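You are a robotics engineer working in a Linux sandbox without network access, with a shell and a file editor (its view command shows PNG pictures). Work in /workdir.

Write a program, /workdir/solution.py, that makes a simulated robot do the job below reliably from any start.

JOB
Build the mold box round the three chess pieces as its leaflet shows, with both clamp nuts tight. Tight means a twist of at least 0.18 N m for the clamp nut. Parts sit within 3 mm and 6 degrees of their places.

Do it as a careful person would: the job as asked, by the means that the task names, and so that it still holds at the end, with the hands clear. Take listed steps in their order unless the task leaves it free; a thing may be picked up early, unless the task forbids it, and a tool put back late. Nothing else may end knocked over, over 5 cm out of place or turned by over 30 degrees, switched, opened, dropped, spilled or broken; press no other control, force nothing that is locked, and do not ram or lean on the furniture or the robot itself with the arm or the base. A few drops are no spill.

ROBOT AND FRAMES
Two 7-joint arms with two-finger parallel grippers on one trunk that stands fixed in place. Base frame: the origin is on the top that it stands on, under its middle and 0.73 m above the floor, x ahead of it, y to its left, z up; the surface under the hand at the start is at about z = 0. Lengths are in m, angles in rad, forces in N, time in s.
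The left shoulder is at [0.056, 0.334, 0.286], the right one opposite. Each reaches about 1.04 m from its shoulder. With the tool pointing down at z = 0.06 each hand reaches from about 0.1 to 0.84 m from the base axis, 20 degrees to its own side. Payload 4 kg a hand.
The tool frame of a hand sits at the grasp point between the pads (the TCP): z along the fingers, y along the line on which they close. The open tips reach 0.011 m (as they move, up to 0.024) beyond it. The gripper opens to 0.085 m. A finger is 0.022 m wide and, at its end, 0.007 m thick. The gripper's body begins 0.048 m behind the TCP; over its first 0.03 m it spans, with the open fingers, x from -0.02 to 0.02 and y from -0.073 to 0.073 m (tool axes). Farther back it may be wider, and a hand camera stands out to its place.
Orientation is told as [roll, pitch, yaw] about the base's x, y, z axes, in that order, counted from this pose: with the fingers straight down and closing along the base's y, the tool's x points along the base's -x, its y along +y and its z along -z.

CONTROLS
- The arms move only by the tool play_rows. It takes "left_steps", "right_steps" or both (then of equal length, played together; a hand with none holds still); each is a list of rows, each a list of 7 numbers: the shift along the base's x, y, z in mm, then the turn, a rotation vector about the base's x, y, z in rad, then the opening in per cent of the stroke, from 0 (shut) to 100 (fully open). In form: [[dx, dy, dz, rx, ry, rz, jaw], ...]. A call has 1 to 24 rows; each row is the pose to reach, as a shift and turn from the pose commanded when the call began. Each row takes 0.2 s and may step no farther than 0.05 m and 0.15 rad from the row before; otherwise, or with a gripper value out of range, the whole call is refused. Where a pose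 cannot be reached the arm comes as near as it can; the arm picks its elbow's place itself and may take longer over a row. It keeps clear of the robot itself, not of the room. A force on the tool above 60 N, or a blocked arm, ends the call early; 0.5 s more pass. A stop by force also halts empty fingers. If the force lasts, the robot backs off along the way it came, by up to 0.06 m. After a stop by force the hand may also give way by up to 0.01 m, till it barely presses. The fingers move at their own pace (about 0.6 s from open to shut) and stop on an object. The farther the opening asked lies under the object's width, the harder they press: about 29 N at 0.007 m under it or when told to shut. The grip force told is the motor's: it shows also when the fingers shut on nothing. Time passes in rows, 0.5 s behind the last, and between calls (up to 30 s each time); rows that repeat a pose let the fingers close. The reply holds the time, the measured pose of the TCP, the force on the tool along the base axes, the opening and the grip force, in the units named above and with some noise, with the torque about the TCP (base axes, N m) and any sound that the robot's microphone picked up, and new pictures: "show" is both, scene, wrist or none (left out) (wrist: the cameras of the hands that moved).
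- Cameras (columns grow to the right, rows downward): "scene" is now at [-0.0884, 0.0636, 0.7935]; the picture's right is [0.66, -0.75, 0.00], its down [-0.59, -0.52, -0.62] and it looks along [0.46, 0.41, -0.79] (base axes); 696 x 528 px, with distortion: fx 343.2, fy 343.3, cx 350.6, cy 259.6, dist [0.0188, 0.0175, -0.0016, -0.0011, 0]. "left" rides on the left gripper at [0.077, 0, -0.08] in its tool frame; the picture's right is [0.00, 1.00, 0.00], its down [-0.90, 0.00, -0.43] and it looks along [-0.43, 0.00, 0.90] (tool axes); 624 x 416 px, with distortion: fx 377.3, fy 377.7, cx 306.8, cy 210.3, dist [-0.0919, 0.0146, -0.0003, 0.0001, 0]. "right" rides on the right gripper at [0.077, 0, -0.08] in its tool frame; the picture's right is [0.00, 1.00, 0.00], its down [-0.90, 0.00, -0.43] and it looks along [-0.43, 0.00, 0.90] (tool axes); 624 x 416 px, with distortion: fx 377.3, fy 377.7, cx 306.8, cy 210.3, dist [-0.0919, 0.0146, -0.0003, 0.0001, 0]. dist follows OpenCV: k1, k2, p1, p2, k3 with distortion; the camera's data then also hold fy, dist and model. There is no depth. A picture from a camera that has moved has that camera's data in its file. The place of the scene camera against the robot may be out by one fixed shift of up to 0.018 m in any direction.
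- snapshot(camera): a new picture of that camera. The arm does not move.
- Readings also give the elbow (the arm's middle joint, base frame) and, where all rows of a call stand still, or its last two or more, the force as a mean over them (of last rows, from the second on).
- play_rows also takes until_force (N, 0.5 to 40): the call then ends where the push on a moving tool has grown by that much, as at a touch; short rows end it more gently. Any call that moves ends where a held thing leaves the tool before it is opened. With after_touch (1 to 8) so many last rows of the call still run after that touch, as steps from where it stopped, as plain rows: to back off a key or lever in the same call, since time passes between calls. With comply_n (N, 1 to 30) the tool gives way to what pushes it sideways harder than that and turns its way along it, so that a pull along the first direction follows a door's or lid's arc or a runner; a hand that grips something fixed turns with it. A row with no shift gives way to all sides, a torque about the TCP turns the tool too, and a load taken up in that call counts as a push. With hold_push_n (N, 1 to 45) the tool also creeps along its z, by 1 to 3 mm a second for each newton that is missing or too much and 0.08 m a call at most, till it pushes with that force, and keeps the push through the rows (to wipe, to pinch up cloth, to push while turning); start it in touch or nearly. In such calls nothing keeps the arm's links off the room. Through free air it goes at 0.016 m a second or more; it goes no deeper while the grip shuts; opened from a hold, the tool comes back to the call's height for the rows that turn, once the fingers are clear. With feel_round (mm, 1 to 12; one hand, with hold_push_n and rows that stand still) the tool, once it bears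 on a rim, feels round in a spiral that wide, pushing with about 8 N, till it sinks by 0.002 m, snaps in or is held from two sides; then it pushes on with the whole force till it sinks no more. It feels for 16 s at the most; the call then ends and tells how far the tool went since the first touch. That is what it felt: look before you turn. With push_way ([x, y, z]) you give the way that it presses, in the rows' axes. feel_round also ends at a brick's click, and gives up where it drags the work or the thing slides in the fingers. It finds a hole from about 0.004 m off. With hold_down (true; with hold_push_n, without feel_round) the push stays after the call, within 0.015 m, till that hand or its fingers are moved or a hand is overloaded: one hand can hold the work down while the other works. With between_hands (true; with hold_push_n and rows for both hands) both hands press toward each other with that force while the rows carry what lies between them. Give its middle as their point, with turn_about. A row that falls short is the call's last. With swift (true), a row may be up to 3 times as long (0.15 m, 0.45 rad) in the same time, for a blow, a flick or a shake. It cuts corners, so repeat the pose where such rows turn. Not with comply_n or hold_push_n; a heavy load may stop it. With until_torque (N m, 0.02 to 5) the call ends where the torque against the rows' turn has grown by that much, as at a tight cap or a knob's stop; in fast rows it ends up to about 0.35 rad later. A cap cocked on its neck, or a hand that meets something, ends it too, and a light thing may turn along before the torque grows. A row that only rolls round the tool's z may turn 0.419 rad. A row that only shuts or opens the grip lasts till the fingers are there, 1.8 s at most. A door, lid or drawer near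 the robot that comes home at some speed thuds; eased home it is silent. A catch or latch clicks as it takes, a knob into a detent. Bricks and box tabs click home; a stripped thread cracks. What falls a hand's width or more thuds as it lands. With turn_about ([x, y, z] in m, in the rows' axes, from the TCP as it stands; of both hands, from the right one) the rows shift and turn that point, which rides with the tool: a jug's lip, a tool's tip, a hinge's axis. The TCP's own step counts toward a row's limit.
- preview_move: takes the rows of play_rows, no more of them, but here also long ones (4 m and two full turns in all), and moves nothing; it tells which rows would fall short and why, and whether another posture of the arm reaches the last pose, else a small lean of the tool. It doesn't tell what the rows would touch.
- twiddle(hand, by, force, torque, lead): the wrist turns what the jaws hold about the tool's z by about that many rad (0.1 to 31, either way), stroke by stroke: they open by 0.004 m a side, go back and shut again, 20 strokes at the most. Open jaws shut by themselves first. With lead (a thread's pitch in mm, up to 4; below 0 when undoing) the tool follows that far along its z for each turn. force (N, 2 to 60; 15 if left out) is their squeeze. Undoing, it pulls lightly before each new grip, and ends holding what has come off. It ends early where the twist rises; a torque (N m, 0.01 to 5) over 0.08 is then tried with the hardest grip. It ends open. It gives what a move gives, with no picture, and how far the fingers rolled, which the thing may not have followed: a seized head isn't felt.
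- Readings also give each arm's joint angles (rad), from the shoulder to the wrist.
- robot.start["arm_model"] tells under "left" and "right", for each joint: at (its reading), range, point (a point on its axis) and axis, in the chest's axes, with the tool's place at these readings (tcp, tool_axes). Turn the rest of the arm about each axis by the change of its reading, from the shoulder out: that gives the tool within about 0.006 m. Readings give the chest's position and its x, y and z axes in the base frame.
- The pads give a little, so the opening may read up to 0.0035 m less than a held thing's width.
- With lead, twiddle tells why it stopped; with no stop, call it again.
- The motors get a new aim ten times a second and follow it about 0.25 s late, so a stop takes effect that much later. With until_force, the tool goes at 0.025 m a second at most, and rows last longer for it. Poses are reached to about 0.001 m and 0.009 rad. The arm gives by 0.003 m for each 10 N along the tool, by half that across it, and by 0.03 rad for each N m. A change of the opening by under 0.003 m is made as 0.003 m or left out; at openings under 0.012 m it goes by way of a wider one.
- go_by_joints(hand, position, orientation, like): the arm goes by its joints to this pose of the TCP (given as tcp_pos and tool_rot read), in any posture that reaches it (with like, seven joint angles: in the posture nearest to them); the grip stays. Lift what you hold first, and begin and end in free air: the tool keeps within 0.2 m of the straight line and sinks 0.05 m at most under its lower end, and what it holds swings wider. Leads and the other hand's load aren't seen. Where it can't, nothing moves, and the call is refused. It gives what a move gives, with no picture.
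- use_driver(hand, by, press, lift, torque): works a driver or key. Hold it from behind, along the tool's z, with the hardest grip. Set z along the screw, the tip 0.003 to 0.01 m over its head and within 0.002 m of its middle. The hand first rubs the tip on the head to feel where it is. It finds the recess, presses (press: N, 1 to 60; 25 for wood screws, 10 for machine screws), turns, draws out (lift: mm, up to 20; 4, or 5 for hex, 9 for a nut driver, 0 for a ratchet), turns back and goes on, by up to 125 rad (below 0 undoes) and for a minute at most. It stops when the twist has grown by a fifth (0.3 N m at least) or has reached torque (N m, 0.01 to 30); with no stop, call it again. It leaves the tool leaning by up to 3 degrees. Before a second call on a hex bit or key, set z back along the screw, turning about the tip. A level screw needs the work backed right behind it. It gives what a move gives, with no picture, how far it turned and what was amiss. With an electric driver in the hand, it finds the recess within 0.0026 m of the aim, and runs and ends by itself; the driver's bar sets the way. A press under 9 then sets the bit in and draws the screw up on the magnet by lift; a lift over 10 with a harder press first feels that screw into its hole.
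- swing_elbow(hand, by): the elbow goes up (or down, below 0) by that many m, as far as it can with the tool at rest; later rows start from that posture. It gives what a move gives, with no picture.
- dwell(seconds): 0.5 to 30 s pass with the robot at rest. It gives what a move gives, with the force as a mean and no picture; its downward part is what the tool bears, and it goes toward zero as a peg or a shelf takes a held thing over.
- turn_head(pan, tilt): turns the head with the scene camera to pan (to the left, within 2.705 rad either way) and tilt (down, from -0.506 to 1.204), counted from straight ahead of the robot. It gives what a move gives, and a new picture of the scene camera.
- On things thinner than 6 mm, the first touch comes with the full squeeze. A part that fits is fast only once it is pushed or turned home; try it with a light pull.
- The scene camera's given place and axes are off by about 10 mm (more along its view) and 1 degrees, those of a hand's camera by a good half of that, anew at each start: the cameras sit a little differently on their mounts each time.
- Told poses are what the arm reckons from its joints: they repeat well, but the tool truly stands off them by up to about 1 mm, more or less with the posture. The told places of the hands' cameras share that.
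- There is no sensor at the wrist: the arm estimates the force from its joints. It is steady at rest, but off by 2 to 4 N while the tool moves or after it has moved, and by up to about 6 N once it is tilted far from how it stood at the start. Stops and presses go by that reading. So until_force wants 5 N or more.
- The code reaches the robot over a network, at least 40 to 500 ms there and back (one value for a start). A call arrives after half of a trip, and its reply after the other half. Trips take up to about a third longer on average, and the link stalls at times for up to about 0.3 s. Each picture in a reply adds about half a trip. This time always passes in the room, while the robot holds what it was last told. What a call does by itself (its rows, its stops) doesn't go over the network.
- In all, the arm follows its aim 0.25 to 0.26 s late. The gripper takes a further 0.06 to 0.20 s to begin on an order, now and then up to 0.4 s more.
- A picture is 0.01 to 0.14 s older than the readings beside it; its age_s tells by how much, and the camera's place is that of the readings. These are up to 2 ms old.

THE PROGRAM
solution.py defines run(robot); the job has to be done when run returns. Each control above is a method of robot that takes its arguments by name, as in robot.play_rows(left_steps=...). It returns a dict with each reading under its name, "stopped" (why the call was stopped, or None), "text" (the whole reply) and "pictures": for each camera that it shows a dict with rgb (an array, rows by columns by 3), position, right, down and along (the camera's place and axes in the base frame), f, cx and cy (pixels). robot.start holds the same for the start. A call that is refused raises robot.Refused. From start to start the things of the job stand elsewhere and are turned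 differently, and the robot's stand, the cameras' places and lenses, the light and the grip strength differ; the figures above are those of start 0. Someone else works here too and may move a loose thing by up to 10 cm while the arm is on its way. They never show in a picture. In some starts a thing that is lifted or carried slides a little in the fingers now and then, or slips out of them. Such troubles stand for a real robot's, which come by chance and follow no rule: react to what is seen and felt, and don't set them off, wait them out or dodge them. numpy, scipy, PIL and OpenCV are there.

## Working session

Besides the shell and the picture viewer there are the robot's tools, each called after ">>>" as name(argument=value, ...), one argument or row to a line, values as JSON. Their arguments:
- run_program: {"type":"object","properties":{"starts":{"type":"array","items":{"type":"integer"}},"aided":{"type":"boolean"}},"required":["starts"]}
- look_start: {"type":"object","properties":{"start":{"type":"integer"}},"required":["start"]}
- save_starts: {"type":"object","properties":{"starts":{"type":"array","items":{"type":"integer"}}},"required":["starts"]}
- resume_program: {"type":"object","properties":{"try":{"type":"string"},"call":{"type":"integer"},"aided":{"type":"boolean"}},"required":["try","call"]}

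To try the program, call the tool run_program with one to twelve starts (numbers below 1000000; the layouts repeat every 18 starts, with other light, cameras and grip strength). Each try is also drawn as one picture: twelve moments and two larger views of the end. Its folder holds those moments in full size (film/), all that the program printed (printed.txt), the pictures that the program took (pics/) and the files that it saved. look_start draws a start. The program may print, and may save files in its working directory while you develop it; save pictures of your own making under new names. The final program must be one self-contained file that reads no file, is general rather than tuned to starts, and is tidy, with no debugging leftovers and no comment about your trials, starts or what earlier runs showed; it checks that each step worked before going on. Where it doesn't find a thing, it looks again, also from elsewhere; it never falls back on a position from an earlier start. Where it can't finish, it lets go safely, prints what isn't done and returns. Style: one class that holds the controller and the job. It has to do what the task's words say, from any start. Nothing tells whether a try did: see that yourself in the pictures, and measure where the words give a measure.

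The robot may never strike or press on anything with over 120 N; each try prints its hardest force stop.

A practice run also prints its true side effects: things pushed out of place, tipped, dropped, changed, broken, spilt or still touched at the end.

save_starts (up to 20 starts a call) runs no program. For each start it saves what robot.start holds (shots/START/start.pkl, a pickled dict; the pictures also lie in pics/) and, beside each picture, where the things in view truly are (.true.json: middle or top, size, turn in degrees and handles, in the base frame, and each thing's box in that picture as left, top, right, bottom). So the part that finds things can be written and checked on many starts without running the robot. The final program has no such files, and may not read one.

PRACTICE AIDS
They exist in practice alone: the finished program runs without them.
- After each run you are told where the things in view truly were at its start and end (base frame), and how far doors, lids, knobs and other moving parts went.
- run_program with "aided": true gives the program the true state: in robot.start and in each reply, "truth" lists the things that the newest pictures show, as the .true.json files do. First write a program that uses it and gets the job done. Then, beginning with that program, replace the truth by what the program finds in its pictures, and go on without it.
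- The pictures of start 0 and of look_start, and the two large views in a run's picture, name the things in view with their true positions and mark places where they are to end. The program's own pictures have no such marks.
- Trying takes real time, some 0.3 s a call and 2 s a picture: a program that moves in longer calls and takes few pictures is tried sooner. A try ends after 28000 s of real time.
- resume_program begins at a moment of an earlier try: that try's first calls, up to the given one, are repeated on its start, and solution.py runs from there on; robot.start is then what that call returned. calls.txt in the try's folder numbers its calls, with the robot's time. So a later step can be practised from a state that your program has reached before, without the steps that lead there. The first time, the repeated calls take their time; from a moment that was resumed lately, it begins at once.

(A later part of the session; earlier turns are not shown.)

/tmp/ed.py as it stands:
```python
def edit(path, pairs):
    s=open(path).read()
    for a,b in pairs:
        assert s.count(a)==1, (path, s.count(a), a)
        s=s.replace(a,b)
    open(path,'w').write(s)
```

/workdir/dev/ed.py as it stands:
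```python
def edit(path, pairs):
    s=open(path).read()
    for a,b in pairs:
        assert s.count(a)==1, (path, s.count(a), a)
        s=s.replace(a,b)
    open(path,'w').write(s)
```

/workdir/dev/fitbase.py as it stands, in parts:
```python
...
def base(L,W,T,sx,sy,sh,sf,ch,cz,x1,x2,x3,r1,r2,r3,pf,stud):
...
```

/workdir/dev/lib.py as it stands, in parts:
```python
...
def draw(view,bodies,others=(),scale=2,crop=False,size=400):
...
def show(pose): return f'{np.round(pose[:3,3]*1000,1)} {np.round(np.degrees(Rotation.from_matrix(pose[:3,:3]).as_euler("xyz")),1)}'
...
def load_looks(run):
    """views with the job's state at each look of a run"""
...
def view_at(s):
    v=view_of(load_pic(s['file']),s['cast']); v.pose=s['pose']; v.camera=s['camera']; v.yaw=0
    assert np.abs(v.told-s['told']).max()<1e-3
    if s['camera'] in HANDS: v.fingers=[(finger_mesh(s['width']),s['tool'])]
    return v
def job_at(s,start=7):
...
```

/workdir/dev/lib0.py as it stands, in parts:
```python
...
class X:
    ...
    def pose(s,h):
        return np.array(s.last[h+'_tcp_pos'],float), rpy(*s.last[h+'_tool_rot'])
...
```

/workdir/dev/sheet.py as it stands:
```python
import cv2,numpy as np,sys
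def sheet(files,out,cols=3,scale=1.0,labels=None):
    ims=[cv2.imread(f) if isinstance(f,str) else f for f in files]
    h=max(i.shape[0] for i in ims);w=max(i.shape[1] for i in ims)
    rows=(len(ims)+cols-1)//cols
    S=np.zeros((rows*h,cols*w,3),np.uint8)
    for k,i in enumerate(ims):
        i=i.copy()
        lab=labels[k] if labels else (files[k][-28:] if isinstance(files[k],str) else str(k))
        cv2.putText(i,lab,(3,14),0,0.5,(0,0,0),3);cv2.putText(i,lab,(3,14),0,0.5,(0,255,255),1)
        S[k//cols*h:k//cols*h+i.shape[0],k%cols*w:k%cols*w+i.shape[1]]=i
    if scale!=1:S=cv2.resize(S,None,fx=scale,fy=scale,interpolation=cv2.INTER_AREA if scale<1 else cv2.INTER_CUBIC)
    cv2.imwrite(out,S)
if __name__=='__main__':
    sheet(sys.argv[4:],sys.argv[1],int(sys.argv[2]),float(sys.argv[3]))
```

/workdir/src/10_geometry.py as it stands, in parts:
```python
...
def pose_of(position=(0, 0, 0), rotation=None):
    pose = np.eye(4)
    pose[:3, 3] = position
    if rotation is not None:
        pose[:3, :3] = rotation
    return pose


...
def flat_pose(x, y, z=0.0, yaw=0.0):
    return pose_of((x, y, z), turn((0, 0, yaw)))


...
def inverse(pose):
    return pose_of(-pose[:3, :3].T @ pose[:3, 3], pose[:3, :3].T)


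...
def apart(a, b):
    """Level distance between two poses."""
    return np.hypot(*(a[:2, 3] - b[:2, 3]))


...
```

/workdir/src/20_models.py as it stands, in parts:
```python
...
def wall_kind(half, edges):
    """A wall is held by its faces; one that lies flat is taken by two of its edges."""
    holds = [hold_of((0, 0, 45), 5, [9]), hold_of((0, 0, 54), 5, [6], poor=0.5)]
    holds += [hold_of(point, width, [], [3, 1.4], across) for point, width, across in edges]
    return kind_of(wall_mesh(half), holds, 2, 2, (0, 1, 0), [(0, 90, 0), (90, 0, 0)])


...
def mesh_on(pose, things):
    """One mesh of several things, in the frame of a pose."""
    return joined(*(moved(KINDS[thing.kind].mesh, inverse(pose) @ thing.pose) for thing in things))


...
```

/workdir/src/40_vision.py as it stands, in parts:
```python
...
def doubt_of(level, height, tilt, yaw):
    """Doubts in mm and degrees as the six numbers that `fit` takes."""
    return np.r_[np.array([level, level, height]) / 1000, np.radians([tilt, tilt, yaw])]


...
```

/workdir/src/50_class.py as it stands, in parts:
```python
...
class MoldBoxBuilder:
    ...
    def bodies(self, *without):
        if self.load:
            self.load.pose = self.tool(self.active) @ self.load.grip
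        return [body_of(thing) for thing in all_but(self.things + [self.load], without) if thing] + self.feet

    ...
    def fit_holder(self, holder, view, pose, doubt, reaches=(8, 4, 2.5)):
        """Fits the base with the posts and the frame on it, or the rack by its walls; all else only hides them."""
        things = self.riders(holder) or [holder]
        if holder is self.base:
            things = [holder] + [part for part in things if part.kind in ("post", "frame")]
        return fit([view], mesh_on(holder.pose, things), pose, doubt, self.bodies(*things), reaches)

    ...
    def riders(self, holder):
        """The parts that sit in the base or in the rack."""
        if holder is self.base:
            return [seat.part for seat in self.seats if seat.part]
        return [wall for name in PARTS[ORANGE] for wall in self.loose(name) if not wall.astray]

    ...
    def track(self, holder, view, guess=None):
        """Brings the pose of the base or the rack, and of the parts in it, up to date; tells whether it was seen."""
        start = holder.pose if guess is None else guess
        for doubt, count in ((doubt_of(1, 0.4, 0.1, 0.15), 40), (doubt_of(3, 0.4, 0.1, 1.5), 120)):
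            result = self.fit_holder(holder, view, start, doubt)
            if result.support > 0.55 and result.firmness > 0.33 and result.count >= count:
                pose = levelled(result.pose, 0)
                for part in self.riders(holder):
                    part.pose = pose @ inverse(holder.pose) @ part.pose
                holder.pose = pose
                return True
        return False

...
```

```bash
cd /workdir && cat /tmp/t26.txt | grep -vE "no (rook|bishop|pawn|nut|post)" | cut -c1-120; cat > dev/t31.py <<'E'
exec(open('/workdir/dev/lib.py').read())
ims=[]
for name,n in (('017_start23',292),('017_start17',266)):
    s=[s for s in load_looks(name) if s['n']==n][0]
    J=job_at(s,int(name.split('start')[1])); v=view_at(s); h=s['camera']
    rb=J.fit_holder(J.base,v,J.base.pose,doubt_of(1,0.4,0.1,0.15))
    print([ (t['centre'],t['yaw'],t['tilt']) for t in s['truth'] if t['name']=='mold base'],show(J.base.pose),show(rb.pose),rb.count)
    things=[J.base]+[p for p in J.riders(J.base) if p.kind in ('post','frame')]
    ims.append(draw(v,[(mesh_on(J.base.pose,things),rb.pose)],J.bodies(*things),1.3))
cv2.imwrite('v/a.jpg',np.hstack(ims))
E
python3 dev/t31.py
```

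```text
== 012_start0 18
   rook [0.317 0.217] 1.26 left lean 0/0 w27 -> base [0.367 0.476 0.011] tilt 0 5.2
   bishop [0.203 0.129] 1.45 left lean 10/10 w18 -> base [0.365 0.435 0.011] tilt 0 6.2
   short wall [0.374 0.684] 1.48 left lean 0/0 w5 -> base [0.368 0.505 0.016] tilt 0 7.9
   short wall [0.374 0.604] 1.84 left lean 0/0 w61 -> base [0.362 0.37  0.016] tilt 0 3.9
   frame [0.224 0.354] 3.04 right lean 25/30 w16 -> base [0.365 0.437 0.078] tilt 0 9.4
   nut [0.138 0.569] 1.21 left lean 10/10 w26 -> table [0.464 0.143 0.   ] tilt 0 8.0
== 013_start1 18
   rook [0.274 0.191] 1.31 left lean 10/10 w27 -> base [0.369 0.469 0.011] tilt 0 4.4
   bishop [0.267 0.287] 2.03 left lean 10/10 w18 -> base [0.369 0.428 0.011] tilt 0 6.6
   pawn [0.316 0.635] 1.47 left lean 0/0 w18 -> base [0.369 0.391 0.011] tilt 0 6.0
   post [0.218 0.238] 2.05 left lean 20/20 w20 -> base [0.333 0.362 0.008] tilt 0 3.3
   short wall [0.373 0.684] 1.49 left lean 0/0 w5 -> base [0.369 0.498 0.016] tilt 0 5.5
   short wall [0.373 0.604] 1.87 left lean 0/0 w61 -> base [0.369 0.362 0.016] tilt 0 2.2
   frame [0.23  0.445] 2.85 left lean 20/20 w16 -> base [0.369 0.43  0.078] tilt 0 4.5
   nut [0.145 0.54 ] 1.72 left lean 20/20 w26 -> table [0.419 0.187 0.   ] tilt 0 10.3
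   nut [0.142 0.357] 3.62 right lean 30/30 w26 -> table [0.419 0.187 0.   ] tilt 0 7.4
== 013_start2 18
   short wall [0.375 0.305] 1.71 left lean 0/0 w5 -> base [ 0.392 -0.012  0.016] tilt 0 8.2
   frame [0.23 0.13] 1.57 right lean 0/0 w16 -> base [0.386 0.055 0.078] tilt 0 3.8
   nut [0.212 0.29 ] 1.23 right lean 0/0 w26 -> base [ 0.396 -0.046  0.086] tilt 0 4.4
== 013_start3 18
   post [0.209 0.21 ] 2.07 left lean 20/20 w20 -> base [0.285 0.412 0.008] tilt 0 5.7
   post [0.215 0.278] 2.02 left lean 20/20 w20 -> base [0.357 0.412 0.008] tilt 0 3.6
   short wall [0.326 0.734] 1.52 left lean 0/0 w5 -> base [0.321 0.548 0.016] tilt 0 3.3
   short wall [0.325 0.654] 1.98 left lean 0/0 w5 -> base [0.321 0.412 0.016] tilt 0 3.0
   frame [0.181 0.48 ] 2.62 left lean 21/20 w16 -> base [0.321 0.48  0.078] tilt 0 3.7
== 013_start4 20
   rook [0.204 0.548] 1.48 left lean 10/10 w27 -> base [0.314 0.612 0.011] tilt 0 7.2
   short wall [0.326 0.835] 1.63 left lean 0/0 w5 -> base [0.335 0.508 0.016] tilt 0 2.4
   frame [0.181 0.58 ] 1.77 left lean 0/0 w16 -> base [0.321 0.574 0.078] tilt 0 1.6
== 013_start5 18
   short wall [0.373 0.204] 1.73 right lean 0/0 w5 -> base [0.39  0.118 0.016] tilt 0 11.4
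   short wall [0.374 0.284] 1.81 right lean 0/0 w5 -> base [ 0.356 -0.014  0.016] tilt 0 4.0
   frame [0.184 0.054] 1.97 right lean 11/0 w16 -> base [0.373 0.052 0.078] tilt 0 1.8
== 012_start6 18
   short wall [0.375 0.304] 1.73 left lean 0/0 w5 -> base [0.359 0.021 0.016] tilt 0 6.2
   frame [0.225 0.129] 1.77 right lean 1/0 w16 -> base [0.357 0.089 0.078] tilt 0 5.1
   nut [0.123 0.236] 1.77 right lean 10/10 w26 -> table [ 0.44  -0.193  0.   ] tilt 0 11.3
== 014_start7 17
   short wall [0.375 0.204] 1.66 left lean 0/0 w5 -> base [ 0.365 -0.052  0.016] tilt 0 7.4
   frame [0.23  0.029] 1.51 left lean 0/0 w16 -> base [0.378 0.015 0.078] tilt 0 5.3
== 014_start8 18
   short wall [0.374 0.283] 1.72 left lean 0/0 w5 -> base [ 0.41  -0.005  0.016] tilt 0 8.9
   frame [0.224 0.011] 1.51 left lean 0/0 w16 -> base [0.388 0.059 0.078] tilt 0 6.5
   nut [0.255 0.287] 1.20 right lean 0/0 w26 -> base [ 0.422 -0.037  0.086] tilt 0 4.8
Traceback (most recent call last):
  File "/workdir/dev/t26.py", line 8, in <module>
    st=int(run.split('start')[1]); L=load_looks(run) if st!=1 else None
                                     ~~~~~~~~~~^^^^^
  File "/workdir/dev/lib.py", line 25, in load_looks
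    out=[]; f=open(f'{run}/looks.pkl','rb')
              ~~~~^^^^^^^^^^^^^^^^^^^^^^^^^
FileNotFoundError: [Errno 2] No such file or directory: '/workdir/runs/014_start9/looks.pkl'
[([0.373, 0.052, 0.049], -105.0, 0)] [372.1  51.8   0. ] [   0.     0.  -105.1] [372.3  52.4   0.2] [   0.1    0.1 -105. ] 52
[([0.387, 0.096, 0.049], -85.0, 0)] [387.1  94.5   0. ] [  0.    0.  -84.7] [387.   94.5  -0.1] [ -0.1  -0.  -84.7] 71
```

View /workdir/v/a.jpg

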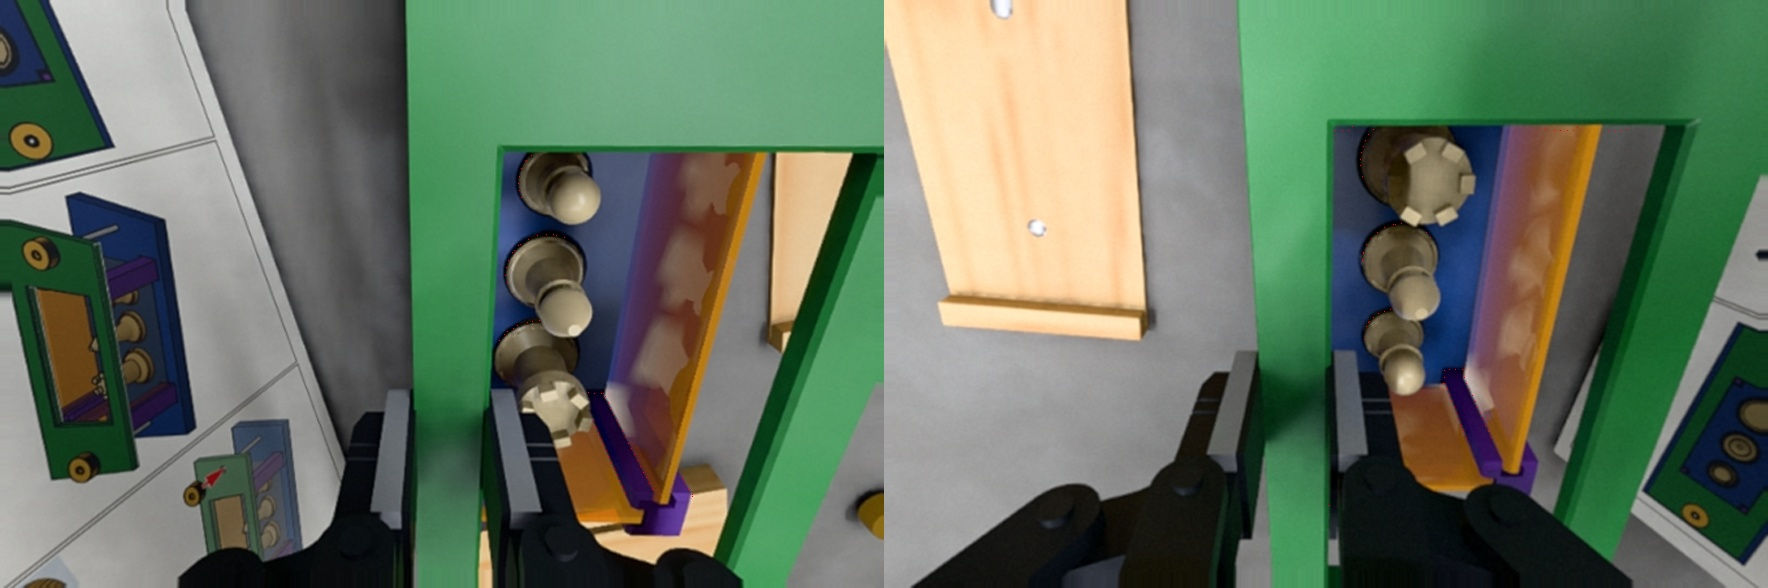

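```bash
cd /workdir && python3 - <<'E'
exec(open('/workdir/dev/ed.py').read())
edit('src/20_models.py',[('[3, 1.4], across) for point','[3, 1.4], across, 1.5) for point')])
edit('src/50_class.py',[
('''        """Fits the base with the posts and the frame on it, or the rack by its walls; all else only hides them."""
''','''        """Fits the rack by its walls, or the base with its posts and frame; under a held frame, with all its parts."""
'''),
('''            things = [holder] + [part for part in things if part.kind in ("post", "frame")]
''','''            covered = self.load and self.load.kind == "frame"
            things = [holder] + [part for part in self.riders(holder) if covered or part.kind in ("post", "frame")]
'''),
('''            if result.support > 0.55 and result.firmness > 0.33 and result.count >= count:''',
'''            if result.support > 0.55 and result.firmness > (0.45 if holder is self.base else 0.33) and result.count >= count:'''),
])
E
(cd dev && python3 t26.py 017_start27 014_start10 014_start11 014_start12 017_start31 014_start14 013_start15 017_start16 017_start17 > /tmp/t26.txt 2>&1 &) ; cat > dev/t36.py <<'E'
exec(open('/workdir/dev/lib.py').read())
for run in sorted(glob.glob('/workdir/runs/01[347]*')):
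    name=run.split('/')[-1]; st=int(name.split('start')[1])
    try: L=load_looks(name)
    except Exception: continue
    for i,s in enumerate(L):
        if not s['load'] or s['load']['kind']!='frame': continue
        J=job_at(s,st); h=s['camera']; v=view_at(s)
        for t in J.things: t.pose=pose_of(t.pose[:3,3],Rotation.from_matrix(t.pose[:3,:3]).as_matrix())
        tb=[t for t in s['truth'] if t['name']=='mold base']
        r=J.fit_holder(J.base,v,J.base.pose,doubt_of(1,0.4,0.1,0.15))
        f=[J.fit_holder(J.base,v,J.base.pose@flat_pose(dx,dy),doubt_of(3,0.4,0.1,1.5)) for dx,dy in ((0.022,0),(-0.012,0),(0,0.01),(0.04,0))]
        print(name,s['n'],len(J.riders(J.base)),'moved',(1000*(inverse(J.base.pose)@r.pose)[:2,3]).round(1),'err',tb and (1000*(r.pose[:2,3]-tb[0]['centre'][:2])).round(1),f's{r.support:.2f} f{r.firmness:.2f} n{r.count}',[f'{x.support:.2f}/{x.firmness:.2f}' for x in f if x.support>.55 and apart(x.pose,J.base.pose)>0.004])
E
python3 dev/t36.py | awk 'NR%2==1 || /f0\.[0-4]/'; sleep 120; cat /tmp/t26.txt | grep -vE "no (rook|bishop|pawn|nut|post)" | grep -E "==|NONE|table|w6|post|Error" | cut -c1-120
```

```text
013_start2 651 11 moved [1.1 1.4] err [ 1.2 -0.6] s0.70 f0.50 n223 []
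013_start4 327 11 moved [ 1.2 -0.4] err [ 0.6 -1.4] s0.80 f0.55 n191 []
013_start4 335 11 moved [ 3.9 -3.4] err [ 0.4 -0.4] s0.63 f0.45 n213 []
013_start4 341 11 moved [1.5 0.1] err [ 0.4 -0.8] s0.71 f0.60 n190 []
013_start5 320 11 moved [-0.5 -0.2] err [0.2 1.4] s0.62 f0.59 n223 []
013_start5 325 11 moved [0.7 1. ] err [0.6 0.7] s0.81 f0.60 n335 []
017_start16 358 11 moved [-0.3 -0.5] err [ 0.5 -0.3] s0.81 f0.79 n131 []
017_start17 264 11 moved [-0.3  0.6] err [ 0.  -1.2] s0.76 f0.57 n231 []
017_start17 266 11 moved [-0.4  0. ] err [ 0.  -1.1] s0.71 f0.34 n243 []
017_start21 307 11 moved [1.  0.4] err [ 0.5 -1.5] s0.67 f0.35 n162 []
017_start21 309 11 moved [-2.3 -0.6] err [ 0.3 -1.4] s0.66 f0.43 n176 []
017_start23 286 11 moved [-0.8  0. ] err [-0.6  0. ] s0.68 f0.64 n237 []
017_start23 290 11 moved [-0.7 -0. ] err [-0.7 -0.3] s0.65 f0.65 n240 []
017_start24 275 11 moved [0.1 1.5] err [1.5 0. ] s0.79 f0.63 n256 []
017_start27 322 11 moved [-0.9  0.4] err [0.1 0.1] s0.71 f0.57 n199 []
017_start27 326 11 moved [-1.1  0.1] err [0.2 0.2] s0.54 f0.29 n200 []
017_start33 292 11 moved [ 0.6 -0.1] err [-0.6  0.5] s0.72 f0.47 n263 []
017_start33 294 11 moved [-0.5 -0. ] err [-0.7  0.4] s0.70 f0.42 n265 []
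== 017_start27 20
== 014_start10 18
== 014_start11 18
== 014_start12 18
== 017_start31 20
   post [0.092 0.434] 2.88 left lean 30/30 w20 -> base [0.343 0.429 0.008] tilt 0 4.7
== 014_start14 17
== 013_start15 17
   bishop [ 0.155 -0.285] NONE <<<<<< 17.4
```

```bash
cd /workdir; ls; ls runs | tail -30; cat /tmp/t26.txt | tail -60; ps aux | grep python | head
```

```text
dev
pics
runs
shots
solution.py
src
src_v1
src_v2
src_v2b
start0
v
014_start7
014_start8
014_start9
015_start5
016_start5
017_start16
017_start17
017_start19
017_start20
017_start21
017_start23
017_start24
017_start27
017_start31
017_start33
018_start16
019_start16
020_start16
021_start16
022_start16
023_start0
023_start1
023_start16
023_start2
023_start3
023_start5
023_start6
023_start7
024_start16
025_start13
== 017_start27 20
   rook [ 0.21  -0.015] 0.92 left lean 0/0 w27 -> base [0.354 0.074 0.011] tilt 0 4.8
   pawn [ 0.143 -0.261] 1.88 left lean 20/20 w18 -> base [ 0.363 -0.004  0.011] tilt 0 5.6
   short wall [0.377 0.205] 1.66 left lean 0/0 w5 -> base [ 0.366 -0.032  0.016] tilt 0 4.1
   frame [0.231 0.031] 1.60 left lean 0/0 w16 -> base [0.358 0.035 0.078] tilt 0 14.2
== 014_start10 18
   short wall [0.376 0.206] 1.54 right lean 0/0 w5 -> base [ 0.406 -0.018  0.016] tilt 0 1.2
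   frame [0.259 0.01 ] 1.64 right lean 0/0 w16 -> base [0.408 0.05  0.078] tilt 0 5.7
== 014_start11 18
   short wall [0.377 0.204] 1.70 right lean 0/0 w5 -> base [0.356 0.099 0.016] tilt 0 1.4
   short wall [0.377 0.284] 1.87 right lean 0/0 w5 -> base [ 0.355 -0.037  0.016] tilt 0 0.5
   nut [ 0.461 -0.006] 0.99 right lean 0/0 w26 -> base [0.356 0.133 0.086] tilt 0 4.1
   nut [0.081 0.076] 2.17 right lean 0/0 w26 -> base [ 0.354 -0.071  0.086] tilt 0 0.8
== 014_start12 18
   short wall [0.374 0.203] 1.74 right lean 0/0 w5 -> base [0.372 0.112 0.016] tilt 0 1.3
   short wall [0.374 0.283] 1.77 right lean 0/0 w5 -> base [ 0.363 -0.024  0.016] tilt 0 0.5
   frame [0.23  0.029] 1.54 right lean 0/0 w16 -> base [0.367 0.044 0.078] tilt 0 4.7
== 017_start31 20
   rook [0.279 0.147] 1.39 left lean 10/10 w27 -> base [0.312 0.396 0.011] tilt 0 4.2
   bishop [0.216 0.123] 1.51 right lean 10/10 w18 -> base [0.317 0.355 0.011] tilt 0 4.7
   pawn [0.227 0.062] 1.45 right lean 10/10 w18 -> base [0.322 0.318 0.011] tilt 0 5.5
   post [0.092 0.434] 2.88 left lean 30/30 w20 -> base [0.343 0.429 0.008] tilt 0 4.7
   short wall [0.325 0.635] 1.89 left lean 0/0 w5 -> base [0.308 0.424 0.016] tilt 0 0.9
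   short wall [0.325 0.555] 1.99 left lean 0/0 w5 -> base [0.326 0.29  0.016] tilt 0 0.3
   frame [0.18 0.38] 2.90 right lean 10/10 w16 -> base [0.317 0.357 0.078] tilt 0 2.6
   nut [0.183 0.569] 1.76 left lean 0/0 w26 -> base [0.331 0.256 0.086] tilt 0 1.5
== 014_start14 17
   short wall [0.375 0.203] 1.60 left lean 0/0 w5 -> base [ 0.394 -0.052  0.016] tilt 0 1.2
== 013_start15 17
   bishop [ 0.155 -0.285] NONE <<<<<< 17.4
   short wall [ 0.607 -0.074] 1.62 right lean 0/0 w5 -> base [ 0.499 -0.07   0.016] tilt 0 1.2
   short wall [ 0.687 -0.074] 1.69 right lean 0/0 w5 -> base [ 0.363 -0.069  0.016] tilt 0 0.4
   long wall [ 0.727 -0.075] 1.74 right lean 10/10 w5 -> base [ 0.431 -0.106  0.016] tilt 0 0.2
   frame [0.448 0.071] 1.56 right lean 0/0 w16 -> base [ 0.431 -0.07   0.078] tilt 0 4.2
== 017_start16 19
   short wall [0.376 0.734] 1.67 left lean 0/0 w5 -> base [0.364 0.394 0.016] tilt 0 0.4
   frame [0.231 0.481] 2.24 left lean 11/10 w16 -> base [0.361 0.462 0.078] tilt 0 2.1
== 017_start17 19
   rook [ 0.636 -0.074] 1.59 right lean 10/10 w27 -> base [0.383 0.134 0.011] tilt 0 2.4
   short wall [0.374 0.304] 2.01 left lean 0/0 w5 -> base [0.392 0.028 0.016] tilt 0 0.8
agent     8801  0.0  0.0   4320  2628 ?        S    04:32   0:00 grep python
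```

```bash
cd /workdir; wc -l src/*; cat dev/hook.py
```

```text
    17 src/00_head.py
   147 src/10_geometry.py
   232 src/20_models.py
   209 src/30_arm.py
   493 src/40_vision.py
  1001 src/50_class.py
  2099 total


# ======== DEV HOOK (not part of the final program) ========
import time as _time, traceback as _tb, pickle as _pickle
np.set_printoptions(precision=3, suppress=True, linewidth=200)
_NAMES = {"base": "mold base", "rook": "resin rook", "bishop": "resin bishop", "pawn": "resin pawn", "post": "corner post",
          "frame": "top frame", "nut": "clamp nut", "long wall": "long wall", "short wall": "short wall", "leaflet": "leaflet"}
def _show(pose):
    return f'{np.round(pose[:3,3]*1000,1)} {np.round(np.degrees(Rotation.from_matrix(pose[:3,:3]).as_euler("xyz")),1)}'
_S = SimpleNamespace(job=None, n=0, truth={}, view=0, cpu=_time.process_time(), drawn=0, wall=_time.time())
def _log(*a):
    print(f'[{_S.n:3d} t{_S.job.readings["t"]:.0f} c{_time.process_time()-_S.cpu:.0f} w{_time.time()-_S.wall:.0f}]', *a, flush=True)
class _Robot:
    def __init__(s, r): s.r = r; s.start = r.start; s.Refused = r.Refused; s.note(r.start)
    def note(s, reply):
        if reply.get("truth"): _S.truth = reply["truth"]
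    def __getattr__(s, name):
        def f(**k):
            _S.n += 1
            reply = getattr(s.r, name)(**k); s.note(reply)
            if name == "twiddle": _log("   tw", k["by"], reply.get("fingers rolled"), reply.get("strokes"))
            if name == "play_rows" and "feel_round" in k: _log("   feel", reply["text"][-200:].replace("\n", " | "))
            if reply.get("sound") or "sound" in reply.get("text", "") or "heard" in reply.get("text", ""): _log("   SOUND", reply.get("sound"), reply["text"][-160:].replace("\n", " | "))
            if reply.get("stopped"):
                h = k.get("hand") or ("left" if "left_steps" in k else "right")
                _log("   stopped", name, reply["stopped"], reply.get(h + "_tcp_pos"), reply.get(h + "_ft_force"), reply.get(h + "_gripper_width"))
            return reply
        return f
def _err(thing, pose=None):
    pose = thing.pose if pose is None else pose
    if thing.kind not in _NAMES: return ""
    m = carry(pose, KINDS[thing.kind].middle)
    ts = [t for t in _S.truth if t["name"] == _NAMES.get(thing.kind)]
    if thing.kind == "leaflet": m = carry(pose, (0, 0.0965, 0.1325))
    if not ts: return ""
    t = min(ts, key=lambda t: np.linalg.norm(m - t["centre"]))
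    return f'err {np.round((m - t["centre"]) * 1000, 1)} yaw {(np.degrees(yaw_of(pose)) - t["yaw"] + 180) % 360 - 180:.0f} tilt {t["tilt"]}'
def _draw(view, bodies, name, others=()):
    im = cv2.resize(np.clip(view.rgb[..., ::-1], 0, 255).astype("u1"), None, fx=1.5, fy=1.5, interpolation=cv2.INTER_CUBIC)
    for k, (m, p) in enumerate(bodies):
        for q in outline(view, m, p, list(others) + bodies[:k] + bodies[k+1:]).pixels:
            cv2.circle(im, tuple(np.round((q + 0.5) * 1.5 - 0.5).astype(int)), 1, (0, 0, 255), -1)
    cv2.imwrite(f"d{_S.n:03d}_{name}.jpg", im)
def _wrap(name, after):
    old = getattr(MoldBoxBuilder, name)
    def new(self, *a, **k):
        t = _time.process_time(); r = old(self, *a, **k); _S.cpu += _time.process_time() - _time.process_time()
        after(self, r, *a, **k); return r
    setattr(MoldBoxBuilder, name, new)
def _things(self, *a, **k):
    for t in self.things: _log("  ", t.kind, _show(t.pose), t.sure, _err(t))
_wrap("get_bearings", lambda s, r: (_log("mounts", {h: _show(m) for h, m in s.mounts.items()}), _things(s)))
_wrap("survey", _things)
_wrap("find_base", lambda s, r, v: _log("find_base", v.camera, _show(r.pose), round(r.support, 2), r.count, round(r.miss, 2)))
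_wrap("unwind", lambda s, r, h, *a: _log("unwind", h, np.round(s.joints(h), 2)))
_wrap("swing", lambda s, r, h, *a: r or _log("SWING refused", h, a))
_wrap("travel", lambda s, r, h, g: _log("travel", h, np.round(g[:3, 3], 3), np.round(tool_angles(g), 2), "J", np.round(s.joints(h), 2)))
def _say(p):
    if not p: return "NONE"
    a, b = p.part.pose @ p.grasp, p.place.holder.pose @ p.way @ p.grasp
    return f"{p.part.kind} {p.part.pose[:2, 3].round(3)} {p.cost:.2f} {p.hand} lean {np.degrees(np.arccos(-a[2,2])):.0f}/{np.degrees(np.arccos(-b[2,2])):.0f} w{p.width*1000:.0f} -> {p.place.holder.kind} {pose_at(p.place)[:3,3].round(3)} tilt {np.degrees(tilt_of(p.place.pose)):.0f}"
_wrap("plan_for", lambda s, r, *a: _log("plan", _say(r)))
_wrap("approach", lambda s, r, *a: _log("approached", _say(r)))
_wrap("measure", lambda s, r, p, v: (_log("measure", p.kind, r, _show(p.pose), _err(p)), _draw(v, [body_of(p)], "measure", s.bodies(p))))
_wrap("pick", lambda s, r, p: _log("picked", p.part.kind, "width", s.width(p.hand), "grip", _show(p.part.grip)))
_wrap("feel_grip", lambda s, r, h, v: (_log("  grip", _show(s.load.grip), round(r.support, 2), r.count, round(r.miss, 2), "w", s.width(h), _err(s.load, r.pose)),
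      _draw(v, [(face_of(s.load), r.pose)], "grip", s.bodies(s.load))))
_wrap("track", lambda s, r, h, *a: _log("  track", h.kind, r, _show(h.pose), _err(h)))
_wrap("insert", lambda s, r, h, p, w: _log("inserted", p.kind, p.holder.kind, s.readings[h + "_ft_force"]))
_wrap("fill", lambda s, r, seats: _AID and _log("filled", [(t["name"], np.round(1000 * carry(inverse(s.base.pose), t["centre"]), 1), t["tilt"], t["foot_top_z"]) for t in _S.truth if t["name"] == _NAMES[seats[0].kind]]))
def _tr(self, *names):
    return [(t["name"][-5:], np.round(1000 * carry(inverse(self.base.pose), t["centre"]), 1).tolist(), t["yaw"], t["tilt"]) for t in _S.truth if t["name"] in names]
_wrap("sits", lambda s, r, seat, v: r or (_log("  sits", seat.kind, seat.pose[:2, 3], r), r is False and _draw(v, [(KINDS[seat.kind].face, seat.part.pose)], "sits_" + seat.kind[:4], s.bodies(seat.part))))
_wrap("inspect", lambda s, r: _log("inspected"))
_wrap("twiddle", lambda s, r, h, turns, torque: (_log("twiddle", h, turns, torque, r, _show(s.tool(h))), _AID and (s.call("snapshot", camera=h), _log("     ", _tr(s, "clamp nut", "top frame", "mold base")))))
_wrap("deliver", lambda s, r, h, p, w: _log("delivered", p.kind, p.holder.kind, _show(pose_at(p))))
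_wrap("seek", lambda s, r, k: _log("sought", k))
_wrap("examine", lambda s, r, names, spots, *a: _log("examined", names, spots[16].round(3)))
_wrap("settle", lambda s, r, name, pose: _log("SETTLE", name, _show(pose), "astray" * s.things[-1].astray, _err(s.things[-1])))
_wrap("forget", lambda s, r, p: _log("  forget", p.kind, p.pose[:3, 3].round(3)))
def _dump(self, *a):
    state = {k: v for k, v in vars(self).items() if k not in ("robot", "overview", "album")}
    state["readings"] = {k: v for k, v in state["readings"].items() if k not in ("pictures", "truth")}
    _pickle.dump(state, open(f"state_{_S.n:03d}.pkl", "wb"))
_wrap("advance", _dump)
_adv = MoldBoxBuilder.advance
def _advance(self):
    try: return _adv(self)
    except Exception as e:
        _log("TROUBLE", repr(e))
        if not isinstance(e, RuntimeError): _tb.print_exc(file=__import__("sys").stdout)
        raise
MoldBoxBuilder.advance = _advance
_oldshows = shows_part
def shows_part(view, part, others):
    before = part.pose; r = _oldshows(view, part, others)
    _log("  shows", part.kind, r, np.round(1000 * (part.pose - before)[:3, 3], 1), _err(part))
    if not r: _draw(view, [body_of(part)], "shows", others)
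    return r
_AID = False
_RESUME = None
_look = MoldBoxBuilder.look
def _looked(self, camera, picture=None):
    view = _look(self, camera, picture)
    state = dict(n=_S.n, camera=camera, pose=view.pose, told=view.told, cast=np.median(self.casts[camera], axis=0), things=[dict(vars(t)) for t in self.things],
                 load=self.load and dict(vars(self.load)), tool=camera in HANDS and self.tool(camera), width=camera in HANDS and self.width(camera), truth=_S.truth)
    with open("looks.pkl", "ab") as f: _pickle.dump(state, f)
    return view
MoldBoxBuilder.look = _looked
def run(robot):
    global _AID
    print("wall", _time.strftime("%H:%M:%S"))
    _AID = bool(robot.start.get("truth"))
    if _RESUME:
        import base64, zlib
        _S.job = MoldBoxBuilder.__new__(MoldBoxBuilder)
        vars(_S.job).update(_pickle.loads(zlib.decompress(base64.b64decode(_RESUME[1]))), robot=_Robot(robot), overview=[], album=[])
        _S.job.readings.update(robot.start); _S.n = _RESUME[0]
        if "_after_resume" in globals(): _after_resume(_S.job)
    else:
        _S.job = MoldBoxBuilder(_Robot(robot))
    try: _S.job.run()
    except Exception: _tb.print_exc(file=__import__("sys").stdout)
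    _log("end")
    print(("." * 99 + "\n") * 0 + " " * 2500 + "end")
```

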